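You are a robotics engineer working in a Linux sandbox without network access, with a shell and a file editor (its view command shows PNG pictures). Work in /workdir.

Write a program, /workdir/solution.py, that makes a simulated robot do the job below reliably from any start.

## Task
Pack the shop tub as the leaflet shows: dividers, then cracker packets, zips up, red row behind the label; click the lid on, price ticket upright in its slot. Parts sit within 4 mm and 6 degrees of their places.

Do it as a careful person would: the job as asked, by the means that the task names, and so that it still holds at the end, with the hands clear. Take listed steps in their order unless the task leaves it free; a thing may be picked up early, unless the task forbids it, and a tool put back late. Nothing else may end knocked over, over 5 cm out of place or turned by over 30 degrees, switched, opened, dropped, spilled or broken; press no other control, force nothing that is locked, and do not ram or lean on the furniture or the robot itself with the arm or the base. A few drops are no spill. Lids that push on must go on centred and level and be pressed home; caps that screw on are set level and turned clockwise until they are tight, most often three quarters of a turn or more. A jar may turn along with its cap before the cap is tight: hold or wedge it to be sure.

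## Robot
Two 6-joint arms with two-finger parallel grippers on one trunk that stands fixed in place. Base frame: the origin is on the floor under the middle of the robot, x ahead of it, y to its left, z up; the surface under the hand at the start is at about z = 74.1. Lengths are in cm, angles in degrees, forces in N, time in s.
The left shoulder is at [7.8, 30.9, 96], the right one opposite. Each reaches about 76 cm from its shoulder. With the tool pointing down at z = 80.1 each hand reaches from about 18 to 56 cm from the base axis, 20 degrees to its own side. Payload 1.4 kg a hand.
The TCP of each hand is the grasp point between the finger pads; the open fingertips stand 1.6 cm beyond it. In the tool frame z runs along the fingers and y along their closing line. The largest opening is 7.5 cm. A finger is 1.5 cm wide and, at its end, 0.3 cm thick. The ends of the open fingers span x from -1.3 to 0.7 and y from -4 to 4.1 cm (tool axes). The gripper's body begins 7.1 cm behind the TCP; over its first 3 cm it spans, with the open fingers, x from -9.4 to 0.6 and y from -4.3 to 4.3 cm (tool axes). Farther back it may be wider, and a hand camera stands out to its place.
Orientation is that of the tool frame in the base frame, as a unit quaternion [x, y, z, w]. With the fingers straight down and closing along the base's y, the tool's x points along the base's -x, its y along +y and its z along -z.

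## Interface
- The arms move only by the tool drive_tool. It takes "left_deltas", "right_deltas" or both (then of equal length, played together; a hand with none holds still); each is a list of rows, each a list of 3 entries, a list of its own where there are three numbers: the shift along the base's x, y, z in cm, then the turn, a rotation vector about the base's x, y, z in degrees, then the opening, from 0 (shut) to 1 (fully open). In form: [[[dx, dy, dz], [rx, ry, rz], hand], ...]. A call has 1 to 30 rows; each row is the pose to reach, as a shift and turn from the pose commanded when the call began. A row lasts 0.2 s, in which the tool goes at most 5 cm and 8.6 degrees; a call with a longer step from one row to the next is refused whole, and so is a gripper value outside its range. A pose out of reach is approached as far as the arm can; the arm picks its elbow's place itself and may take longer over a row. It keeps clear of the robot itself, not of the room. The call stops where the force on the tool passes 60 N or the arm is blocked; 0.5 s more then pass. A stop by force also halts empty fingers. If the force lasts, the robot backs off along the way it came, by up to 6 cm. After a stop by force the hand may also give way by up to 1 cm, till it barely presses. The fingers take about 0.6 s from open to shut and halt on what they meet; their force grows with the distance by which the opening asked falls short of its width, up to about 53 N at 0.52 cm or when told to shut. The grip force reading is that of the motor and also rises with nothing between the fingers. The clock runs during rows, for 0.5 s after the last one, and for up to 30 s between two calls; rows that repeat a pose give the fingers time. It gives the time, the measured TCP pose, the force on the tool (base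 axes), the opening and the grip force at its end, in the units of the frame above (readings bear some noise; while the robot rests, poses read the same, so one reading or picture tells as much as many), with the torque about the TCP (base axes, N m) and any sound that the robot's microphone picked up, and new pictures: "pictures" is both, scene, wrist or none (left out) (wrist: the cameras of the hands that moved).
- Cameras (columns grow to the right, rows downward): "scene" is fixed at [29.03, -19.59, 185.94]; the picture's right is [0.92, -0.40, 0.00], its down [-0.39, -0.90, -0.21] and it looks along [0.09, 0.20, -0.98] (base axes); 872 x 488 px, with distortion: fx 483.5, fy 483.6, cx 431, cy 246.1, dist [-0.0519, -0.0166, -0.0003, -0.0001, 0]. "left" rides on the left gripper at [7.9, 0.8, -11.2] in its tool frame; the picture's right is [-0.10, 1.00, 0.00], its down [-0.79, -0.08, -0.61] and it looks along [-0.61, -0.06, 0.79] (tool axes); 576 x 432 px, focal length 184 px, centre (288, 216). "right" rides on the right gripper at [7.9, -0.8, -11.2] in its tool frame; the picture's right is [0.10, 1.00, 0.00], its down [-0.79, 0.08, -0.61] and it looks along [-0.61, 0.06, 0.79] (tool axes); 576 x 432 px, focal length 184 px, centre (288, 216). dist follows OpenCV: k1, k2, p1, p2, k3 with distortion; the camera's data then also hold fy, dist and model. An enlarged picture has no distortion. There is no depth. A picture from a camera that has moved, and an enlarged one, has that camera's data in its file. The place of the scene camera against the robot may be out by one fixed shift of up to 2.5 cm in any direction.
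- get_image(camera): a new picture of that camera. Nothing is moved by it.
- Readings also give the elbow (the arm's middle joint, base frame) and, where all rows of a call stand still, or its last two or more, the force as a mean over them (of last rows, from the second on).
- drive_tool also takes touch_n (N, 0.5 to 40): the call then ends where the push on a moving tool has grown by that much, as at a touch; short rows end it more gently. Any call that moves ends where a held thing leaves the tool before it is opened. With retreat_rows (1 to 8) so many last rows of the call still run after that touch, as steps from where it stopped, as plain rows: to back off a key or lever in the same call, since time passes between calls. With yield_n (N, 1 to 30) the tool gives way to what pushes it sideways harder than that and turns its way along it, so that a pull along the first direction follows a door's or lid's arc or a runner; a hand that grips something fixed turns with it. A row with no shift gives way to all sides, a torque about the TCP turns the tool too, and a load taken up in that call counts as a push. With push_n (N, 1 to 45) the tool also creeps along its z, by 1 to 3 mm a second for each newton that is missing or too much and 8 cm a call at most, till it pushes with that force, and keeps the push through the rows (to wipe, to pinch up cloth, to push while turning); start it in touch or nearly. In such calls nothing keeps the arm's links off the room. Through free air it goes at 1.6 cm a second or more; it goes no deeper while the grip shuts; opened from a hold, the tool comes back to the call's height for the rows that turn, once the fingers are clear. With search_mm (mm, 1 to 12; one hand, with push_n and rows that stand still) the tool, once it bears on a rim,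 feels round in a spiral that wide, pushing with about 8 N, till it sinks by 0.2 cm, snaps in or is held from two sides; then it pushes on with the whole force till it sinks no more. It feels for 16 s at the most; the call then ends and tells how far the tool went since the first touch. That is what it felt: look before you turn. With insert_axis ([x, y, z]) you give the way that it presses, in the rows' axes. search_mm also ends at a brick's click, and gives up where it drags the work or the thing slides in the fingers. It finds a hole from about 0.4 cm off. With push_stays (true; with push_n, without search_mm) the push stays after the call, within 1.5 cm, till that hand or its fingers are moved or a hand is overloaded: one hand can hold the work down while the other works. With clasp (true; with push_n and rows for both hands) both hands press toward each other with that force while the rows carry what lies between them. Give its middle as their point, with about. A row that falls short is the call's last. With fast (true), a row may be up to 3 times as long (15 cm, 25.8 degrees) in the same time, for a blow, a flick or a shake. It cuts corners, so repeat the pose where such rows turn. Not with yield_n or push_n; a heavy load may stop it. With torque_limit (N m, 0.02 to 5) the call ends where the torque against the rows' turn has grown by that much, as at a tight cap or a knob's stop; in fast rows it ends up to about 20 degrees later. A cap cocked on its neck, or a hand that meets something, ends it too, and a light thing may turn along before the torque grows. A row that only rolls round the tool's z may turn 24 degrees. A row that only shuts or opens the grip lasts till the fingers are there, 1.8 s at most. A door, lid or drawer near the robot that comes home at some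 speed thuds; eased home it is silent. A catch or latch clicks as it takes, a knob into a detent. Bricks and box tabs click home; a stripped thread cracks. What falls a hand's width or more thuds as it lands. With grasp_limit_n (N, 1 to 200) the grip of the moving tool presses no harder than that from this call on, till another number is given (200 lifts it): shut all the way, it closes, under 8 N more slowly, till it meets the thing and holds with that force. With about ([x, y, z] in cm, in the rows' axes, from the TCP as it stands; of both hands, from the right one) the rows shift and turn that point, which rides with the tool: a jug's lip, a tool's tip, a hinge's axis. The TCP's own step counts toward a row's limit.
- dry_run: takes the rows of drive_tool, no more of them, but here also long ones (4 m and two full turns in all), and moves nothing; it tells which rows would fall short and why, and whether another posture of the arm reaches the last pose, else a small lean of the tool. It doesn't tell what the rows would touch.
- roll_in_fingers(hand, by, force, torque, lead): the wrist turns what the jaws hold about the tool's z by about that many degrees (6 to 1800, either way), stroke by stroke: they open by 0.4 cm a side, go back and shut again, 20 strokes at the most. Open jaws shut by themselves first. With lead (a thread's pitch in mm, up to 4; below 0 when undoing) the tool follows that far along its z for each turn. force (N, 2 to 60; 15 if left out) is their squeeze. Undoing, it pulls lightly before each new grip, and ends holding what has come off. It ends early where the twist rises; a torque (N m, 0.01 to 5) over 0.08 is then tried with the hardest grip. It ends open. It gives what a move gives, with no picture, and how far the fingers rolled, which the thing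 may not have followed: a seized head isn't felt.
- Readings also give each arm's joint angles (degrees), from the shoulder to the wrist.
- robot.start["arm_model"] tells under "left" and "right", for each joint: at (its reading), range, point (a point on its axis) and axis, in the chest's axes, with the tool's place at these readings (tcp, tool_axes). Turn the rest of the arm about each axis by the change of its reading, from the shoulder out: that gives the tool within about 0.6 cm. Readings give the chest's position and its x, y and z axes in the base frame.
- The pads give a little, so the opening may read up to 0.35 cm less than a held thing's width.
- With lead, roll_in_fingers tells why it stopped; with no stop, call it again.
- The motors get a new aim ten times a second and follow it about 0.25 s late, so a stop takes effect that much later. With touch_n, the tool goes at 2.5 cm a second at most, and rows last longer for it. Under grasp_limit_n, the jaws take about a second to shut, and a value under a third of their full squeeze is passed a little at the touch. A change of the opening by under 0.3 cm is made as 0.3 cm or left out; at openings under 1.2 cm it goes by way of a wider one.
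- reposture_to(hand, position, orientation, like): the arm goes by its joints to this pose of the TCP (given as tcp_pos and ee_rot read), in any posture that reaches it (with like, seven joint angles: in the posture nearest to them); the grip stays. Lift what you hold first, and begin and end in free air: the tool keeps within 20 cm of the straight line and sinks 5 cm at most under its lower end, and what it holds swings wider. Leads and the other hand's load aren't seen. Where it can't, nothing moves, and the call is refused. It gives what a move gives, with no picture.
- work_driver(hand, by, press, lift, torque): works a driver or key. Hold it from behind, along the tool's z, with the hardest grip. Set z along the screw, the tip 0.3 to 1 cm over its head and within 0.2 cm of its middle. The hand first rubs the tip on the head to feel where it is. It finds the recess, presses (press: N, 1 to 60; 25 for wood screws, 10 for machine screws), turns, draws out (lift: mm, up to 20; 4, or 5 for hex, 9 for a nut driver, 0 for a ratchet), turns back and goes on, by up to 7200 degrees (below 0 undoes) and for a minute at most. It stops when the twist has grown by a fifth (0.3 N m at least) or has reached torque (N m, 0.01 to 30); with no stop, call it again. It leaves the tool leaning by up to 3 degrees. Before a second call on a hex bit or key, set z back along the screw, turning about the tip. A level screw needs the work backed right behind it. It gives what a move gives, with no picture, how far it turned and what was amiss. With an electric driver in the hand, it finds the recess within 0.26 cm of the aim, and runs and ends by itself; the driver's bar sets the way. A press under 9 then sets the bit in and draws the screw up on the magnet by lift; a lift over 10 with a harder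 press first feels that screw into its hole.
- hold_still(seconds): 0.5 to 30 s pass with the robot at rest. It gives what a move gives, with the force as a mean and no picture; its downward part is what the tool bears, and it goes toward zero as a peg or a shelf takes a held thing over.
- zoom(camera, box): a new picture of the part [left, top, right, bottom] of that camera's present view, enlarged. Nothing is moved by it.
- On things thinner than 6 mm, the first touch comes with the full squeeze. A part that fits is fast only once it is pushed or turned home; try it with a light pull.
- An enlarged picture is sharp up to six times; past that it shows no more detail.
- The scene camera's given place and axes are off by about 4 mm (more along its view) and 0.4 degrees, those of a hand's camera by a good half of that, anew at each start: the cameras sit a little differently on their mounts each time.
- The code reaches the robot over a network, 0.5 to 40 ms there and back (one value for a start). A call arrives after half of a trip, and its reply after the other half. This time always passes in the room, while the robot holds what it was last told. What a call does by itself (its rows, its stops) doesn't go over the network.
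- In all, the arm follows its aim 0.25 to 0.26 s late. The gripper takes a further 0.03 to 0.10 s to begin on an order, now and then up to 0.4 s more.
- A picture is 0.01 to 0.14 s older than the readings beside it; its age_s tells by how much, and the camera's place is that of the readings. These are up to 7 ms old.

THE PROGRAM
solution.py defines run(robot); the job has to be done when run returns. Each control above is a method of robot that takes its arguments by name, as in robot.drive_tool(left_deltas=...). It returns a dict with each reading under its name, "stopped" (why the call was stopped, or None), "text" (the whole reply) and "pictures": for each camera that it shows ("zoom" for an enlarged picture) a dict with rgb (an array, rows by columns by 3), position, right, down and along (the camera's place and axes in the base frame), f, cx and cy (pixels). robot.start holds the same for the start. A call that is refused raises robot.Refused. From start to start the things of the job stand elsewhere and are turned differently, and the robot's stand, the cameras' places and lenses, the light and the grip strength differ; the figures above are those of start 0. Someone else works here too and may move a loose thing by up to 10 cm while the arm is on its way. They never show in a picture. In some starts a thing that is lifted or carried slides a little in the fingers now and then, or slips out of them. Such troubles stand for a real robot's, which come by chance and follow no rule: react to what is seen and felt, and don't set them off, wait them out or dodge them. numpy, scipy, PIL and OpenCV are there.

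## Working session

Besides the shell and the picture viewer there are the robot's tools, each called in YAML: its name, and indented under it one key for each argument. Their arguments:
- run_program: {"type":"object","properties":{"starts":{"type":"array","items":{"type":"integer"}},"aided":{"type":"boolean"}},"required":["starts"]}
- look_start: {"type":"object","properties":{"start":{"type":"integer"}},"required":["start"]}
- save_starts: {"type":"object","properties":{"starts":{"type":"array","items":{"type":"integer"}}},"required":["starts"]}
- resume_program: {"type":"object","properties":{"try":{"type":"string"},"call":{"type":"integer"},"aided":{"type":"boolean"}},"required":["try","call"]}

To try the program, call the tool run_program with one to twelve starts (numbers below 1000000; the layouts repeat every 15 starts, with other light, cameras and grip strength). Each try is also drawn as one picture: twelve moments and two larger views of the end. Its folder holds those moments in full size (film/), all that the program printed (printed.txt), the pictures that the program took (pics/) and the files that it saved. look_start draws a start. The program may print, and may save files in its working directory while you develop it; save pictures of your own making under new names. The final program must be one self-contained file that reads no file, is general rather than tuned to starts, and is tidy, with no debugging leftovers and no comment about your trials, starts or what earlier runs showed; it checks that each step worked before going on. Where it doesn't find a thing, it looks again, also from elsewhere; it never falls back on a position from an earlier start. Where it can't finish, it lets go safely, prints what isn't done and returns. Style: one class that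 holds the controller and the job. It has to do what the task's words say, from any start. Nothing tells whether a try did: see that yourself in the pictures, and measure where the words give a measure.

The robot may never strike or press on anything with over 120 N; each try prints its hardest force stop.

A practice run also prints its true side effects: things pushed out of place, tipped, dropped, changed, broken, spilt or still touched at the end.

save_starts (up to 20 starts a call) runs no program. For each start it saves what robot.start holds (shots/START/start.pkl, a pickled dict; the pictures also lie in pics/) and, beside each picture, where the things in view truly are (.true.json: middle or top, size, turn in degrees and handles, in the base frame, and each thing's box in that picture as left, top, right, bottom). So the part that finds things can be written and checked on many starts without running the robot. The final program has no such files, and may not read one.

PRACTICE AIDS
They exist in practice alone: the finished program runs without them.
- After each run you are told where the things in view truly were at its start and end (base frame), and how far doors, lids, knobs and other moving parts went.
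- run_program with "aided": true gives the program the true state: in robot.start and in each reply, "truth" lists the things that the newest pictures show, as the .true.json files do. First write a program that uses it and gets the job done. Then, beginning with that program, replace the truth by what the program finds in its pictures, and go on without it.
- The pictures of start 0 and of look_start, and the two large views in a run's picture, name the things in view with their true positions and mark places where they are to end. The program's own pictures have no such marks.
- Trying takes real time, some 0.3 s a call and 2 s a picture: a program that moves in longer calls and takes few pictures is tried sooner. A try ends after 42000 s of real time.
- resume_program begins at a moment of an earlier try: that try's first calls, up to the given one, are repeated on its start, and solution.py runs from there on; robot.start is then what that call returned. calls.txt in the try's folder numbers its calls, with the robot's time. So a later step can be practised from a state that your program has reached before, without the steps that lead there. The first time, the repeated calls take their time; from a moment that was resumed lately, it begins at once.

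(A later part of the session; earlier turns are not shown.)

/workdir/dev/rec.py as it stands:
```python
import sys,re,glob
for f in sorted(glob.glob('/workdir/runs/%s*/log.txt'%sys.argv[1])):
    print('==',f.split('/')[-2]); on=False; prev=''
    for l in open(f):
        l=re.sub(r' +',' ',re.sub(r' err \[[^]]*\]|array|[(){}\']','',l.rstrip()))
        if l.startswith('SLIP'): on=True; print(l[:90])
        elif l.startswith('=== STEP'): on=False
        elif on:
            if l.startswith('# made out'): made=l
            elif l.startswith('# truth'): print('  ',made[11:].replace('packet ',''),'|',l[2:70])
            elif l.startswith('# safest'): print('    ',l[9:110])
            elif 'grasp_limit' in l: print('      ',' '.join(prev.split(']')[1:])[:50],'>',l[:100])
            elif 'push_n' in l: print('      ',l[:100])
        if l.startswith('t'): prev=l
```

```bash
cd /workdir && python3 dev/rec.py 093
```

```text
== 093_start161
SLIP at step 9 red packet t 431.3 [ 39.56 2.64 88.55 -91.45]
   red v 127 [47.6 7.9 74.9] yaw 5 tilt 89 M 1.70 flip 1.70 next 0.00 220s | truth yaw 6.0 tilt 90
     risk 4.4 left, cost 1.85 op 6.4, [ 0.3, -0.9, 4. ], z, [-0.19, -0.26, -0.95] 79s
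        w 2.59 F [ 1. -0.1 -0.1  touch_n: 12 thud > t590.0 l [36.59 8.04 83.92] w 0.24 F [-1. 1.2 0.1] grasp_limit_n: 30 thud
   red v 144 [47.5 8. 75. ] yaw 5 tilt 90 M 1.91 flip 1.91 next 0.00 113s | truth yaw 6.0 tilt 90
     risk 0.0 left, cost 1.20 op 6.4, [ 0. , -0.9, 3.6], z, [-0.01, 0.01, -1. ] 10s
        w 6.38 F [-0.5 -0.6 0.2  touch_n: 8 thud > t739.8 l [47.66 7.23 75.81] w 4.86 F [ 0.3 -1.2 1.6] grasp_limit_n: 4 thud
        w 0.28 F [ 0.1 -1. -0.2  thud > t779.3 r [41.66 -3.95 98.36] w 0.04 F [ 0.2 0.2 -0.6] grasp_limit_n: 12 thud
        w 2.58 F [-0.1 0.3 -0.3  touch_n: 12 thud > t797.5 l [32.6 8.25 83.84] w 0.25 F [-0.6 -1.3 -0.3] grasp_limit_n: 30 thud
SLIP at step 15 green packet t 1010.8 [ 38.27 5.28 85.62 -90.5 ]
   green v 244 [38.2 3.5 84.6] yaw -92 tilt 50 M 1.62 flip 1.62 next 0.00 40s | truth yaw -91.0 tilt 48
     risk 0.0 right, cost 0.40 op 2.0, [0. , 0. , 9.5], z, [-0.18, 0.56, -0.81] 0s
        w 2.09 F [-1.5 -1.2 -0.6  touch_n: 8 thud > t1145.1 r [38.14 -0.53 87.85] w 0.11 F [ 0.8 -0.2 -0.1] grasp_limit_n: 12 thud
SLIP at step 18 white packet t 1244.5 [ 60.95 -27.81 81.48 -105.55]
   white v 297 [ 59.7 -27.2 78.7] yaw -107 tilt 3 M 1.73 flip 1.73 next 0.00 28s | truth yaw -105.0 tilt 0
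     risk 0.0 right, cost 0.40 op 2.0, [0. , 0. , 9.5], z, [ 0.19, 0.19, -0.96] 0s
        w 2.06 F [-2.7 -0.8 0.8  touch_n: 8 thud > t1395.2 r [ 59.79 -26.88 84.25] w 0.1 F [-1.6 0. 0.9] grasp_limit_n: 12 thud
        w 2.65 F [-0.1 0.9 0.6  touch_n: 12 thud > t1416.3 l [36.36 8.46 83.99] w 0.24 F [0.1 0. 1.9] grasp_limit_n: 30 thud
== 093_start162
SLIP at step 16 white packet t 757.9 [ 43.76 -11.6 87.22 -85.52]
   white v 224 [ 45.5 -16.4 78.8] yaw -80 tilt 1 M 1.55 flip 1.55 next 0.00 72s | truth yaw -79.0 tilt 0
     risk 0.0 right, cost 0.00 op 2.0, [0. , 0. , 9.5], z, [ 0.03, -0.26, -0.96] 0s
        w 2.11 F [-0.3 -0.2 -0.5  touch_n: 8 > t905.3 r [ 45.49 -16.51 83.97] w 0.07 F [-0.9 -0.4 0.1] grasp_limit_n: 12
== 093_start163
SLIP at step 17 white packet t 729.4 [ 45.98 -27.9 81.24 -96.25]
   white v 213 [ 46. -27.7 78.7] yaw -97 tilt 2 M 1.67 flip 1.67 next 0.00 110s | truth yaw -96.0 tilt 0
     risk 0.0 right, cost 0.00 op 2.0, [0. , 0. , 9.5], z, [-0.07, -0.26, -0.96] 0s
        w 2.06 F [0.1 0.1 1.2  touch_n: 8 > t877.9 r [ 46.1 -27.72 84.05] w 0.09 F [-1.3 -0.9 0.2] grasp_limit_n: 12
== 093_start164
SLIP at step 16 white packet t 736.1 [ 41.56 -7.31 85.09 -88.98]
   white v 204 [41.4 -7.5 78.6] yaw -89 tilt 1 M 1.21 flip 1.21 next 0.00 123s | truth yaw -89.0 tilt 0
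== 093_start165
SLIP at step 16 white packet t 717.6 [ 44.75 -17.6 84.51 -70.25]
   white v 208 [ 45.6 -23.6 79.2] yaw 136 tilt 54 M 1.52 flip 1.52 next 0.00 83s | truth yaw -44.0 tilt 53
     risk 0.0 right, cost 1.17 op 2.8, [2.4, 0. , 2.3], z, [ 0.37, -0.22, -0.9 ] 7s
        w 2.74 F [-0.1 1.2 0.9  touch_n: 8 > t879.7 r [ 44.04 -20.88 79.79] w 1.82 F [-0.1 -0.1 0.4] grasp_limit_n: 2
        w 0.38 F [-1. -0.4 -0.1  > t912.2 l [ 41.18 1.66 101.33] w 0.04 F [ 0.6 0. -0.2] grasp_limit_n: 12
        w 2.62 F [-0.5 0.5 1.2  touch_n: 12 > t942.3 r [ 36.05 -10.6 83.86] w 0.27 F [-0.2 -0.1 1. ] grasp_limit_n: 30
SLIP at step 18 white packet t 1034.9 [ 52.04 -12.01 84.74 -13.43]
   white v 261 [58.3 -9.6 75.2] yaw -69 tilt 90 M 1.55 flip 1.55 next 0.00 38s | truth yaw -68.0 tilt 90
     risk 0.0 right, cost 1.70 op 6.4, [-0. , -0.7, 2.8], z, [ 0.47, 0.17, -0.87] 5s
        w 6.31 F [-1.9 -1. 1.1  touch_n: 8 > t1188.6 r [57.08 -9.94 75.89] w 4.94 F [-0.1 0.5 3.8] grasp_limit_n: 4
        w 0.15 F [1.4 0.2 0.2  > t1221.8 l [43.64 5.05 99.15] w 0.04 F [-0.2 0.7 -0.3] grasp_limit_n: 12
== 093_start166
SLIP at step 13 green packet t 573.8 [ 40.65 -9.59 88.45 -97.35]
   green v 175 [ 44.2 -16.2 78.3] yaw -115 tilt 2 M 1.61 flip 1.61 next 0.00 211s | truth yaw -115.0 tilt 0
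     risk 0.0 right, cost 0.00 op 2.0, [0. , 0. , 9.5], z, [ 0.07, 0.22, -0.97] 0s
        w 2.06 F [-0.4 0.2 1.6  touch_n: 8 > t714.0 r [ 44.42 -16.01 83.72] w 0.07 F [ 0.1 -0.6 0.6] grasp_limit_n: 12
== 093_start167
SLIP at step 7 red packet t 385.4 [32.77 -7.24 86.43 90. ]
   red v 112 [32.7 -4.6 82.3] yaw 173 tilt 90 M 1.10 flip 1.10 next 0.00 192s | truth yaw -11.0 tilt 90 [33.7, -3.2, 83.1, -11.0, 90, 47.9, -34.3, 7
     risk 4.8 left, cost 1.50 op 2.8, [2.4, 0. , 2.3], z, [ 0.07, -0.72, -0.69] 154s
        w 2.78 F [0.6 0.9 0.   touch_n: 8 > t566.4 l [32.4 -2.93 84.79] w 1.93 F [-0.5 0.2 1. ] grasp_limit_n: 2
        w 0.4 F [0.1 0.9 0.2  > t609.5 r [43.54 -4.24 99.92] w 0.0 F [-0.2 0.6 -0.5] grasp_limit_n: 12
SLIP at step 7 red packet t 632.1 [43.98 3.6 74. 0. ]
   red v 145 [50.6 -0.4 74.9] yaw -26 tilt 89 M 1.74 flip 1.74 next 0.00 120s | truth yaw 155.0 tilt 90
     risk 0.6 right, cost 2.17 op 6.4, [-0. , -0.9, 1.7], z, [ 0.12, 0.24, -0.96] 27s
        w 6.3 F [ 0. -1. -0.2  touch_n: 8 > t787.4 r [49.55 -2.62 75.78] w 4.75 F [0.9 0.7 3.4] grasp_limit_n: 4
        w 0.35 F [-0.1 -0.6 -0.1  > t819.8 l [42.23 4.8 99.12] w 0.0 F [-0.4 -0.3 0.3] grasp_limit_n: 12
SLIP at step 7 red packet t 836.1 [45.42 -3.55 74. 0. ]
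   red v 178 [45.9 3.2 74.8] yaw -180 tilt 90 M 1.24 flip 1.24 next 0.00 36s | truth yaw -179.0 tilt 90
     risk 35.4 left, cost 2.53 op 6.4, [0.3, 0.9, 5.3], z, [ 0.07, -0.25, -0.96] 16s
        w 2.6 F [ 0.4 -1.2 0.6  touch_n: 12 > t990.9 l [36.87 8.25 82.84] w 0.26 F [-0.6 0. -0.3] grasp_limit_n: 30
   red v 195 [45.9 3.2 74.8] yaw -177 tilt 88 M 1.50 flip 1.50 next 0.00 39s | truth yaw -179.0 tilt 90
     risk 0.0 left, cost 1.60 op 6.4, [0.3, 0.9, 3.6], z, [ 0.07, 0.04, -1. ] 10s
        w 6.35 F [ 0. -0.5 1.3  touch_n: 8 > t1141.4 l [45.54 2.5 75.34] w 4.64 F [ 0.8 -0.3 3.7] grasp_limit_n: 4
        w 0.4 F [-0.8 0. 0.1  > t1179.3 r [40.61 -2.86 99.19] w 0.0 F [-0.4 0.2 -0.9] grasp_limit_n: 12
        w 2.64 F [ 0.4 -0.5 0.8  touch_n: 12 > t1198.8 l [33.14 8.1 82.92] w 0.26 F [-0.6 0.5 1.1] grasp_limit_n: 30
SLIP at step 7 red packet t 1213.5 [47.24 1.73 74. 0. ]
   red v 229 [52.2 -0.5 74.9] yaw 79 tilt 88 M 1.37 flip 1.37 next 0.00 29s | truth yaw -99.0 tilt 90
     risk 0.0 right, cost 1.85 op 6.4, [-0.3, 0.9, 3.1], z, [ 0.29, 0. , -0.96] 6s
   red v 246 [52.2 -0.3 74.9] yaw 82 tilt 90 M 1.39 flip 1.39 next 0.00 28s | truth yaw -99.0 tilt 90
     risk 0.0 right, cost 2.17 op 6.4, [0. , 0.9, 1.7], z, [ 0.26, -0.03, -0.96] 8s
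== 093_start168
SLIP at step 13 green packet t 573.1 [ 42.78 -21. 80.08 -97.07]
   green v 162 [ 42.8 -20.9 78.8] yaw -98 tilt 2 M 1.67 flip 1.67 next 0.00 206s | truth yaw -97.0 tilt 0
     risk 0.0 right, cost 0.00 op 2.0, [0. , 0. , 9.5], z, [-0.06, -0.27, -0.96] 0s
        w 2.11 F [0. 0.4 0.9  touch_n: 8 > t726.8 r [ 42.86 -20.93 83.9 ] w 0.12 F [ 0. -0.2 -0.1] grasp_limit_n: 12
SLIP at step 18 white packet t 905.5 [ 42.93 4.96 86.69 -90.64]
   white v 240 [48.9 -2. 78.2] yaw -93 tilt 2 M 1.80 flip 1.80 next 0.00 43s | truth yaw -92.0 tilt 0
     risk 0.0 left, cost 0.17 op 2.0, [0. , 0. , 9.5], z, [-0.04, -0.44, -0.9 ] 0s
        w 2.01 F [ 0.2 -0.4 -0.1  touch_n: 8 > t1049.4 l [49.01 -1.76 83.32] w 0.09 F [-0.1 0.1 -0.2] grasp_limit_n: 12
== 093_start169
SLIP at step 7 red packet t 317.2 [ 52.28 -39.53 81.3 -59.94]
   red v 98 [ 52.6 -39.7 78.9] yaw -58 tilt 1 M 1.68 flip 1.68 next 0.00 206s | truth yaw -58.0 tilt 0
     risk 0.0 right, cost 0.00 op 2.0, [0. , 0. , 9.5], z, [ 0.13, -0.21, -0.97] 0s
        w 2.11 F [ 0.9 -0.6 0.   touch_n: 8 > t471.5 r [ 52.51 -39.83 84.15] w 0.04 F [-0.8 1. 0.2] grasp_limit_n: 12
== 093_start170
SLIP at step 15 green packet t 665.9 [43.71 -2.8 88.45 63.23]
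   green v 180 [46.1 -8.3 78.2] yaw 46 tilt 0 M 1.29 flip 1.29 next 0.00 151s | truth yaw 46.0 tilt 0
     risk 0.0 right, cost 0.00 op 2.0, [0. , 0. , 9.5], z, [ 0.17, 0.19, -0.97] 0s
        w 2.1 F [ 0. -0.2 0.5  touch_n: 8 > t810.1 r [46.18 -8.15 83.54] w 0.07 F [1. 0.4 3.2] grasp_limit_n: 12
== 093_start171
SLIP at step 9 red packet t 455.7 [ 32.57 5.26 85.2 -89.86]
   red v 128 [33.1 4.9 78.7] yaw -96 tilt 1 M 1.02 flip 1.02 next 0.00 211s | truth yaw -96.0 tilt 0
     risk 0.0 left, cost 0.50 op 1.0, [0. , 0. , 9.5], z, [-0.05, -0.27, -0.96] 6s
        w 1.04 F [ 0.6 -0.7 0.2  touch_n: 8 > t607.3 l [33.14 5.06 83.97] w 0.06 F [-0.1 -1.4 2.2] grasp_limit_n: 12
== 093_start175
SLIP at step 12 orange packet t 621.6 [ 36.1 4.54 89.25 -90.67]
   orange v 174 [53.9 5.8 74.8] yaw -177 tilt 92 M 1.35 flip 1.35 next 0.00 99s | truth yaw -175.0 tilt 90
     risk 2.1 right, cost 1.95 op 6.4, [0. , 0.5, 2.4], z, [-0.02, 0.68, -0.74] 38s
   orange v 189 [53.8 5.6 74.9] yaw -175 tilt 90 M 1.73 flip 1.73 next 0.00 51s | truth yaw -175.0 tilt 90
     risk 1.4 right, cost 2.65 op 6.4, [0. , 0.5, 2.4], z, [-0.05, 0.71, -0.7 ] 27s
        w 6.27 F [-2.1 -3.5 5.5  touch_n: 8 > t892.9 r [54.38 3.81 75.88] w 4.86 F [ 0. -1.2 4.1] grasp_limit_n: 4
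SLIP at step 12 orange packet t 894.9 [ 54.48 1.34 82.56 -174.34]
   orange v 204 [53.7 5.6 75.2] yaw -173 tilt 88 M 1.32 flip 1.32 next 0.00 31s | truth yaw -174.0 tilt 90
     risk 0.7 right, cost 2.10 op 6.4, [0.3, 0.7, 2.8], z, [ 0.05, 0.55, -0.84] 10s
   orange v 219 [53.9 5.8 74.8] yaw -175 tilt 89 M 1.55 flip 1.55 next 0.00 33s | truth yaw -174.0 tilt 90
     risk 3.5 left, cost 2.53 op 6.4, [0.3, 0.9, 5.3], z, [ 0.19, -0.23, -0.95] 7s
     risk 0.0 left, cost 0.21 op 0.0, [-3.5, 1.5, 0.1], z, [ 0.35, -0.61, -0.71] 0s
       t1146.7 l [57.43 1.78 75.21] w 0.0 F [-2.7 1.9 4.5] push_n: 3
       t1150.6 l [52.44 7.87 75.1 ] w 0.0 F [ 2.7 -2.8 2.9] push_n: 3
   orange v 235 [47.8 11.4 74.9] yaw 172 tilt 90 M 1.52 flip 1.52 next 0.00 30s | truth yaw 173.0 tilt 90
     risk 0.0 left, cost 1.92 op 6.4, [0. , 0.9, 2.1], z, [-0.07, 0. , -1. ] 6s
        w 6.36 F [-2.7 1. 3.   touch_n: 8 > t1293.0 l [47.87 9.46 75.46] w 4.61 F [2.3 0.6 4.5] grasp_limit_n: 4
        w 0.41 F [-0.1 0.3 0.   > t1327.9 r [ 43.09 -2.34 101.85] w 0.07 F [-0.5 0.1 -0.1] grasp_limit_n: 12
```

```bash
cd /workdir && wc -l src/*.py && sed -n 1,420p src/e_job.py
```

```text
   144 src/a_geo.py
   171 src/b_shapes.py
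   305 src/c_vision.py
   454 src/d_core.py
   857 src/e_job.py
    16 src/z_end.py
  1947 total

    # ------------------------------------------------------------ survey

    def prepare_job(self):
        def upright(length, width, height):
            return -length, length, -width, width, 0, height

        def plate(name, make, length, height):
            return self.new_thing(name, make(), upright(length, PLATE.half, height), enough=.5, arm=self.left,
                                  shapes=(make(), make(False)), wrinkled=False, post=SIDE_POST,
                                  bite=-.3, opening=2.1, widths=(EMPTY, .3), release=1.2, squeeze=200, rolls=9)

        def packet(shape):
            return self.new_thing('packet', shape, upright(PACKET.width, PACKET.half, PACKET.height), enough=.5,
                                  arm=self.right, shapes=(shape, shape), wrinkled=True, post=FRONT_POST,
                                  bite=1., opening=2.4, widths=(-1, .21), release=1., squeeze=12, rolls=6)

        self.tub = self.new_thing('tub', tub_model(), upright(TUB.length, TUB.width, TUB.height), enough=.55)
        self.rack = self.new_thing('rack', rack_model(), (-RACK.length, RACK.length, -8.4, 5.9, 0, RACK.height),
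                                   [(0, RACK.pitch), (1.5, 0)], enough=.45)
        self.tray = self.new_thing('tray', tray_model(), upright(10.45, 8.85, TRAY.height),
                                   [(0, TRAY.row), (TRAY.pitch, 0)], enough=.42)
        self.lid = self.new_thing('lid', lid_model(), upright(LID.length, LID.width, LID.top), arm=self.left,
                                  shapes=[lid_model()] * 2, wrinkled=False, post=SIDE_POST,
                                  bite=.1, opening=3., widths=(1., 2.1), release=2.6, squeeze=200, rolls=21)
        self.ticket = plate('ticket', ticket_model, TICKET.width, TICKET.height)
        self.shorts = [plate('short divider', short_model, PLATE.short, PLATE.height) for _ in range(2)]
        self.longs = [plate('long divider', long_model, PLATE.long, PLATE.height) for _ in range(3)]
        self.packets = [packet(packet_model()) for _ in range(12)]
        for slot, part in enumerate([self.ticket, *self.shorts, *self.longs], -3):
            part.home = self.rack, shift(0, slot * RACK.pitch, RACK.foot)
            self.assume(part, *part.home, sigmas(.05, .3))
        for k, part in enumerate(self.packets):
            part.home = self.tray, shift((k % 3 - 1) * TRAY.pitch, (k // 3 - 1.5) * TRAY.row, TRAY.foot)
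            part.settled = False
            self.assume(part, *part.home, sigmas(.1, 1.))
        for thing in (self.tub, self.rack, self.tray, self.lid):
            self.assume_standing(thing, shift(-100, 0))
            thing.origin = None
        self.site = None

    def other(self, arm):
        return self.left if arm is self.right else self.right

    def parts_of(self, stand):
        return [part for part in self.things if part.parent is stand]

    def near(self, thing, pose, length, angle):
        return (np.abs(untwist(inverse(pose) @ self.pose(thing))) < sigmas(length, angle)).all()

    def park(self, arm, post=SIDE_POST):
        """Takes a hand out of the other's way, to where its camera overlooks the packing place."""
        x, y, z, yaw, pitch = post
        pose = shift(x, y * arm.side, z) @ tool(yaw * arm.side, pitch)
        if np.linalg.norm(self.pose(arm)[:3, 3] - pose[:3, 3]) > 3:
            self.travel(arm, pose, None if self.carried(arm) else 1.2)

    def discover(self, arm, thing, middle, extent, yaws=np.arange(-145, -34, 6.)):
        """Finds a thing somewhere round middle, from one lookout after another."""
        for aside, yaw, pitch, distance in ((0, 0, 20, 42), (8, 20, 25, 38), (-8, -20, 25, 38), (0, 0, 40, 42)):
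            point = np.array([middle[0] - 3, middle[1] + aside, ORIGIN[2]])
            poses = (self.vantage(arm, point, self.bearing(arm, point) / 2 + yaw, pitch + more, 0, distance + more / 2)
                     for more in range(0, 31, 5))
            if self.lookout(arm, poses) and self.find(arm, thing, middle, extent, yaws):
                return
        raise Setback('the %s was not found' % thing.name)

    def overlook(self, arm, pose, yaw, pitch, roll, distance):
        """Takes a camera over a place, from the side that yaw gives, leaning as the reach asks."""
        point = apply(pose, (0, -1, 3))
        bearing = self.bearing(arm, point)
        poses = (self.vantage(arm, point, bearing + yaw, pitch + more * np.cos(yaw * DEG),
                              roll - more * np.sin(yaw * DEG), distance + more / 4) for more in range(0, 31, 5))
        return self.lookout(arm, poses)

    def calibrate(self, arm, thing):
        """Looks at a thing from several sides, which brings out the arm's hidden errors."""
        for side in ((0, 25, 0, 30), (60, 10, -15, 27), (0, 15, 15, 28), (-65, 10, 20, 28), (-20, 35, -15, 36)):
            if self.overlook(arm, self.pose(thing), *side):
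                self.locate(arm, thing)

    def sample_tints(self, view):
        """How much redder and bluer each packet's filled shoulder is than its empty top, times a weight, and that."""
        u, w = np.mgrid[-1.6:1.65:.1, 5.5:8.15:.1].reshape(2, -1)
        picture, samples = np.log(cv2.GaussianBlur(view.rgb, (0, 0), 1.2) + 5), np.zeros((12, 3))
        tints = picture[..., ::2] - picture[..., 1:2]
        for sample, packet in zip(samples, self.packets):
            pose = inverse(self.eye(view.arm)) @ self.pose(packet)
            eye = inverse(pose)[:3, 3] - (0, 0, 6.5)
            points = apply(pose, np.c_[u, np.sign(eye[1]) * np.minimum((8.3 - w) / 2.4, .9), w])
            spots = project(view, points)
            clear = ((spots > 2) & (spots < np.array(picture.shape[1::-1]) - 3)).all(1)
            self.cover(view, packet)
            for cover, blocks in view.covers:
                clear &= ~hidden(apply(inverse(cover), points), inverse(cover)[:3, 3], blocks + (-.2, .2))
            shoulder, top = (tints[tuple(spots[clear & zone].round().astype(int).T[::-1])]
                             for zone in (w < 6.95, w > 7.45))
            if min(len(shoulder), len(top)) > 30:
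                facing = max(abs(eye[1]) / np.linalg.norm(eye) - .15, 0)
                sample[:] = np.r_[shoulder.mean(0) - top.mean(0), 1] * facing * len(shoulder) / len(u)
        return samples

    def sort_packets(self):
        """Tells the packets' colours, three of each, from as many looks as it takes to set them clearly apart."""
        arm, tray, looks, clarity = self.right, self.tray, [], 0
        for yaw, pitch, distance in ((0, 25, 34), (-20, 15, 32), (20, 35, 36), (25, 15, 30), (-25, 30, 34)):
            facing = heading(self.pose(tray)) + 90 - self.bearing(arm, self.pose(tray)[:3, 3])
            if clarity < 1 and self.overlook(arm, self.pose(tray), facing + yaw, pitch, 0, distance):
                self.locate(arm, tray)
                shoulders = [apply(self.pose(packet), (0, 0, 7)) for packet in self.packets]
                looks.append(self.sample_tints(self.photograph(arm, shoulders, 3.)))
            if len(looks) < 3:
                continue
            red, blue, weight = np.sum(looks, axis=0).T
            depth, hue = (np.hypot(red, blue) + 1e-9) / (weight + 1e-6), np.arctan2(-blue, red) / DEG
            white, rest = np.split(np.argsort(depth), [3])
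            rest = rest[np.argsort(hue[rest])]
            for k, colour in zip([*rest, *white], np.repeat(COLOURS, 3)):
                self.packets[k].name = colour + ' packet'
            clarity = min(*np.diff(hue[rest])[2::3] / (7, 30), np.log(depth[rest].min() / depth[white].max()) / .4,
                          weight.min() / .05)
        if clarity < .3:
            raise Setback('the packets\' colours could not be told')

    def survey(self):
        for arm in self.arms:
            self.park(arm)
        self.discover(self.right, self.tray, (50, -27), (14, 22))
        self.calibrate(self.right, self.tray)
        self.sort_packets()
        self.park(self.right)
        self.discover(self.left, self.rack, (50, 32), (16, 24))
        self.calibrate(self.left, self.rack)
        self.discover(self.left, self.lid, (70, 35), (17, 21))
        self.discover(self.left, self.tub, (55, 0), (12, 20))
        self.seek(self.right, self.tub)

    def seek(self, arm, thing):
        """Searches for a thing round its last known place, first without moving."""
        pose = self.pose(thing)
        around = pose[:2, 3], (12, 12), heading(pose) + SWING
        if not self.find(arm, thing, *around):
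            self.park(self.other(arm))
            self.discover(arm, thing, *around)

    def locate(self, arm, thing, *beside):
        """Looks at a standing thing again, and at those beside; searches for it if it is no longer where it was."""
        view = self.photograph(arm, self.extent(thing, *beside))
        if not self.track(view, thing):
            return self.seek(arm, thing)
        for other in beside:
            self.track(view, other)

    # ------------------------------------------------------------ shifting things on the table

    def approach(self, arm, stand, choose, rise, opening):
        """Hovers over the grasp that choose() gives in the frame of stand, until a look confirms it."""
        for _ in range(5):
            grasp = choose()
            if grasp is None:
                raise OutOfReach('the %s is out of reach' % stand.name)
            before = self.pose(stand) @ grasp
            self.travel(arm, self.above(arm, before, rise), opening)
            hover = self.pose(arm)
            self.locate(arm, stand)
            moved = untwist(inverse(before) @ self.pose(stand) @ grasp) / sigmas(1, 6)
            stayed = np.linalg.norm(self.pose(arm)[:3, 3] - hover[:3, 3]) < 1.5
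            if np.linalg.norm(moved) < 1 and stayed and self.reaches(arm, self.pose(stand) @ grasp):
                return grasp
        raise Setback('the %s does not stay in its place' % stand.name)

    def descend(self, arm, target, touch=12):
        """Comes down on a pose from straight above; returns by how much it was stopped short."""
        over = shift(z=2.5) @ target
        self.glide(arm, over if self.reaches(arm, over) else self.above(arm, target, 2.5))
        for _ in range(3):
            self.glide(arm, target, touch_n=touch)
            short = self.pose(arm)[2, 3] - target[2, 3]
            if short > -.15 and (short < .3 or arm.force[2] > 4):
                break
        return short

    def berth(self, stand, *poses):
        """How far a stand would stay from the other things on its way through the poses."""
        points = box_points(stand.hull)
        way = [blend(a, b, part) for a, b in zip(poses, poses[1:]) for part in np.linspace(.15, 1, 7)] or poses
        return self.room(np.vstack([apply(pose, points) for pose in way]), stand, *self.parts_of(stand)).min()

    def detours(self, stand, goal):
        """Poses by way of which a stand may slide to goal, those that keep clear of the other things first."""
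        start = self.pose(stand)
        ahead, aside = (goal - start)[:2, 3]
        poses = [blend(start, goal, .5), shift(y=aside) @ start, shift(ahead) @ start]
        poses += [shift(x, y) @ blend(start, goal, part) for part in (0, .5) for x in (-3, -7) for y in (0, -3, 3)]
        return sorted(poses, key=lambda pose: -min(self.berth(stand, start, pose, goal), 1.5))

    def first_grip(self, arm, stand, grasps, opening, *poses):
        """The first grasp that the arm reaches with the stand at each pose, clear of the other things."""
        probes, own = self.probes(arm, opening), self.parts_of(stand) if stand is self.tub else []
        for grasp in grasps:
            if (all(self.reaches(arm, pose @ grasp, shift(z=1.5) @ pose @ grasp) for pose in poses)
                    and self.headroom(apply(poses[0] @ grasp, probes), stand, *own) > .15):
                return grasp
        return None

    def slide(self, arm, stand, goal, grasps, opening):
        """Takes a stand by a wall and slides it to goal, round whatever is in the way."""
        self.park(self.other(arm))
        grasp = self.approach(arm, stand, lambda: self.first_grip(arm, stand, grasps, opening, self.pose(stand), goal),
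                              max(12 - grasps[0][2, 3], 5), opening)
        start = self.pose(stand)
        stand.origin = start if stand.origin is None else stand.origin
        if all(self.descend(arm, start @ grasp @ shift(y=aside)) > .5 for aside in (0, .3, -.3, .6, -.6)):
            self.lift(arm, 3, 7)
            return
        detour = next((pose for pose in self.detours(stand, goal) if self.reaches(arm, pose @ grasp)), start)
        self.set_grip(arm, 0, grasp_limit_n=30)
        with suppress(Setback):
            self.glide(arm, *(shift(z=.3) @ pose @ grasp for pose in (start, detour, goal)), goal @ grasp, pace=1.)
        self.set_grip(arm, opening)
        self.assume_standing(stand, self.pose(arm) @ inverse(grasp), 1., 6.)
        self.lift(arm, 3, 9)
        self.locate(arm, stand)

    def slide_tub(self, goal):
        """Slides the tub by an end wall or by its lid's ridge, with the hand that stands more upright there."""
        tub, options = self.tub, []
        aside, depth = (-.5, -.3) if any(part.wrinkled for part in self.parts_of(tub)) else (0, .7)
        for arm in self.arms:
            grasps = [shift(-arm.side * (TUB.length - .1), v, TUB.height - depth) @ tool(90, pitch)
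                      for pitch in range(15, 51, 5) for v in (aside, aside - TUB.row)]
            if self.lid.parent is tub:
                grasps = [shift(z=LID.seat + LID.top) @ tool(flip, pitch) for pitch in (15, 30) for flip in (0, 180)]
            grasp = self.first_grip(arm, tub, grasps, 2.6, shift(1.) @ self.pose(tub), goal)
            if grasp is not None and not self.carried(arm):
                options.append((grasp[2, 2], arm, grasps))
        if not options:
            raise OutOfReach('the tub is out of reach')
        _, arm, grasps = min(options, key=lambda option: option[0])
        self.slide(arm, tub, goal, grasps, 2.6)
        self.locate(self.other(arm), tub)

    def fetch_tub(self):
        """Brings the tub to a place where both hands reach all of it."""
        if self.site is None:
            self.site = max((on_table(x, y) @ turn(W, -90) for x in (37, 35.5, 34) for y in (-1, 1, -3)),
                            key=lambda pose: min(self.berth(self.tub, pose), 3.5))
        for _ in range(4):
            if self.near(self.tub, self.site, 1.5, 7):
                return
            with suppress(OutOfReach):
                self.slide_tub(self.site)
        raise Setback('the tub could not be brought to the packing place')

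    def slide_tray(self, goal):
        """Slides the tray by the front wall of an empty pocket."""
        pockets = [packet.home[1] for packet in self.packets if packet.parent is not self.tray]
        grasps = [pocket @ shift(u, -1.38, TRAY.height - TRAY.foot - .2) @ tool(flip, pitch)
                  for pocket in pockets for flip, u in ((180, 1.5), (0, -1.5), (0, 0)) for pitch in (15, 25)]
        self.slide(self.right, self.tray, goal, grasps, 1.8)

    def bring_tray(self, packet):
        """Slides the tray as little as it takes to have all its packets within reach, or at least this one."""
        tray, start = self.tray, self.pose(self.tray)
        moves = sorted(product(range(-14, 1, 2), range(-10, 5, 2), (0, -12, 12)),
                       key=lambda move: np.linalg.norm(np.multiply(move, (1, 1.5, .4))))
        goals = [shift(x, y) @ start @ turn(W, angle) for x, y, angle in moves[1:]]
        for wanted, spare in ((self.parts_of(tray), 2.), ([packet], 1.)):
            for goal in goals:
                if (self.berth(tray, goal) > 1.5 and self.berth(tray, start, self.detours(tray, goal)[0], goal) > 1
                        and all(self.least_roll(part, shift(spare) @ goal @ part.base) <= part.rolls
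                                for part in wanted[::-1])):
                    return self.slide_tray(goal)
        raise Setback('the %s cannot be brought within reach' % packet.name)

    def slide_rack(self, goal):
        """Slides the rack by a pair of bars from which the divider is gone."""
        grasps = [shift(0, v, RACK.height - .55) @ tool(flip, pitch, out * roll) @ shift(z=-1.4)
                  for roll, v, pitch in product((0, 5, 10, 15), (2 * RACK.pitch, 0), (15, 25))
                  for flip, out in ((0, 1), (180, -1))]
        self.slide(self.left, self.rack, goal, grasps, 2.1)

    def drag(self, arm, spot, way):
        """Presses the fingertip down from a spot and draws it along; returns the shift that it made."""
        self.glide(arm, spot @ shift(z=-1.5), spot, pace=.8)
        self.press(arm, 3)
        start = self.pose(arm)
        self.glide(arm, shift(*way) @ start, pace=.6, wait=1, push_n=3, insert_axis=[0, 0, -1])
        end = self.pose(arm)
        self.glide(arm, end @ shift(z=-1), pace=.6)
        walled_in = self.room(end[None, :3, 3])[0] < -1
        self.lift(arm, *(10, 11) if walled_in else (2, 7))
        return shift(*(end - start)[:2, 3])

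    def drag_lid(self, way, spots, opening, tilts):
        """Draws the lid over the table, with the lower fingertip pressed down from one of the spots."""
        arm, lid = self.left, self.lid
        grasps = [shift(*spot) @ tool(flip, pitch, out * tilt) @ shift(0, -out * opening / 2, -TIP) for tilt in tilts
                  for spot in spots for pitch in (15, 25, 5, 35) for flip, out in ((0, 1), (180, -1))]

        def choose():
            return self.first_grip(arm, lid, grasps, opening, self.pose(lid), shift(*way) @ self.pose(lid))

        grasp = self.approach(arm, lid, choose, 4., opening)
        self.assume_standing(lid, self.drag(arm, self.pose(lid) @ grasp, way) @ self.pose(lid), 1.2, 7.)
        self.locate(arm, lid)

    def bring_lid(self):
        """Draws the lid in until its ridge can be taken, and the rack too where that is in the way."""
        lid, arm = self.lid, self.left
        behind_ridge = 10, [(0, 1.5, LID.top + .5)], 0., range(10, 46, 5)
        in_slot = 6, [(u, .35, LID.top + .5) for u in (0, -2, 2)], 1.55, (54, 58, 62)
        hooks = behind_ridge, in_slot, (6, [(0, -4.5, LID.height + .7)], 0., (45, 50, 55, 60))
        for _ in range(10):
            pose = self.pose(lid)
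            inward = -self.outward(arm, pose)
            ways = np.arange(0, 26.)
            rolls = [self.least_roll(lid, shift(*way * inward) @ pose) for way in ways]
            free = next((way - 1 for way in ways[1:] if self.berth(lid, shift(*way * inward) @ pose) < 1.2), ways[-1])
            enough, easy = (next((way for way, roll in zip(ways, rolls) if roll <= most), ways[-1])
                            for most in (lid.rolls - 3, 6))
            if rolls[0] <= 9 or (rolls[0] <= lid.rolls and free < 3):
                return
            if free < enough:
                self.slide_rack(shift(*min(easy - free + 1, 12) * inward) @ self.pose(self.rack))
                continue
            for most, *hook in hooks:
                with suppress(OutOfReach):
                    self.drag_lid(min(easy, free, most) * inward, *hook)
                    break
        raise Setback('the lid could not be drawn within reach')

    # ------------------------------------------------------------ taking and setting parts

    def grasps(self, part, pose):
        """The reachable grasps on the top of a part at this pose, those with the least roll first."""
        arm, top = part.arm, shift(z=part.hull[2, 1] + part.bite)
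        for roll in range(0, part.rolls + 1, 3):
            for flip in (0, 180)[::arm.side]:
                outward = np.sign((pose @ tool(flip))[:3, 1] @ self.outward(arm, pose))
                for pitch in (15, 20, 25, 10):
                    grasp = top @ tool(flip, pitch, outward * roll)
                    if (self.reaches(arm, pose @ grasp, shift(z=2) @ pose @ grasp)
                            and self.raised(arm, pose @ grasp, 7) is not None):
                        yield roll, grasp, top @ tool(flip, pitch)

    def least_roll(self, part, pose):
        return next(self.grasps(part, pose), (90,))[0]

    def facing(self, arm, pose, grasp):
        """The way round, of the two that look alike, in which an arm can hold a part at a pose."""
        return next((half for half in (np.eye(4), turn(W, 180)) if self.reaches(arm, pose @ half @ grasp)), None)

    def seize(self, arm, part, grasp, squeeze, widths):
        """Shuts the fingers on a part; opens them again unless they halt within the widths."""
        opening = arm.width
        try:
            self.set_grip(arm, 0, grasp_limit_n=squeeze)
        except Slipped:  # drawn out of the other hand
            self.set_grip(arm, 0)
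        if not widths[0] < arm.width < widths[1]:
            self.set_grip(arm, opening)
            return False
        part.grasp, part.settled = grasp, False
        self.assume(part, arm, inverse(grasp), np.zeros(6))
        self.loosen(part, sigmas((.3, .05, .25), (4, 4, 1) if part.fallen else (.7, 1.2, .7)), grasp)
        return True

    def take(self, part, hover):
        """Takes a standing part by its top, in a way that lets the arm bring it to hover in the tub's frame."""
        arm, stand = part.arm, part.parent or part

        def choose():
            for _, grasp, held in self.grasps(part, self.pose(part)):
                if self.facing(arm, shift(.7) @ self.pose(self.tub) @ hover, held) is not None:
                    part.grasp = held
                    return inverse(self.pose(stand)) @ self.pose(part) @ grasp
            return None

        self.park(self.other(arm), part.post)
        for _ in range(2):
            grasp = self.approach(arm, stand, choose, 5., 1.5 if stand is self.tub else part.opening)
            part.source = self.pose(part)
            taken = (self.descend(arm, self.pose(stand) @ grasp) < .45
                     and self.seize(arm, part, part.grasp, part.squeeze, part.widths))
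            self.lift(arm, *(10, 11) if stand is self.tub else (3, 7))
            if taken:
                return
        raise (Setback if stand is part else Slipped)('the %s could not be taken' % part.name)

    def miss(self, part, goal):
        """How far a part is from goal in the tub's frame: at its foot, or at its middle once it is let go."""
        middle = shift(z=part.hull[2, 1] / 2 * (not self.is_arm(part.parent)))
        return np.abs(untwist(inverse(self.pose(self.tub) @ goal @ middle) @ self.pose(part) @ middle))

    def inspect(self, arm, part):
        """Looks at the tub and at a part that the arm is setting into it; returns how many cameras saw the part."""
        seen = 0
        for eye in (self.other(arm), arm):
            view = self.photograph(eye, self.extent(self.tub, part), 1.)
            self.track(view, self.tub)
            if not part.wrinkled or self.height(self.pose(part)) > TUB.height - 1:
                seen += self.track(view, part)
        return seen

    def sight(self, arm, part):
        """Finds a held part over the tub. A zip is too thin to be felt, so a packet has to be seen."""
        for needed in (1, 2, 2):
            if self.inspect(arm, part) >= needed:
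                return
            self.loosen(part, sigmas(.6, 4), part.grasp)
        if part.wrinkled:
            self.assume(part, None, inverse(on_table()) @ part.source, np.zeros(6))
            raise Slipped('the %s has not come with the hand' % part.name)

    def bring(self, part, goal, **options):
        return self.glide(part.parent, self.pose(self.tub) @ goal @ inverse(self.in_hand(part)), **options)

    def carry(self, part, hover):
        """Carries a held part to hover in the tub's frame; returns the way round that it faces."""
```

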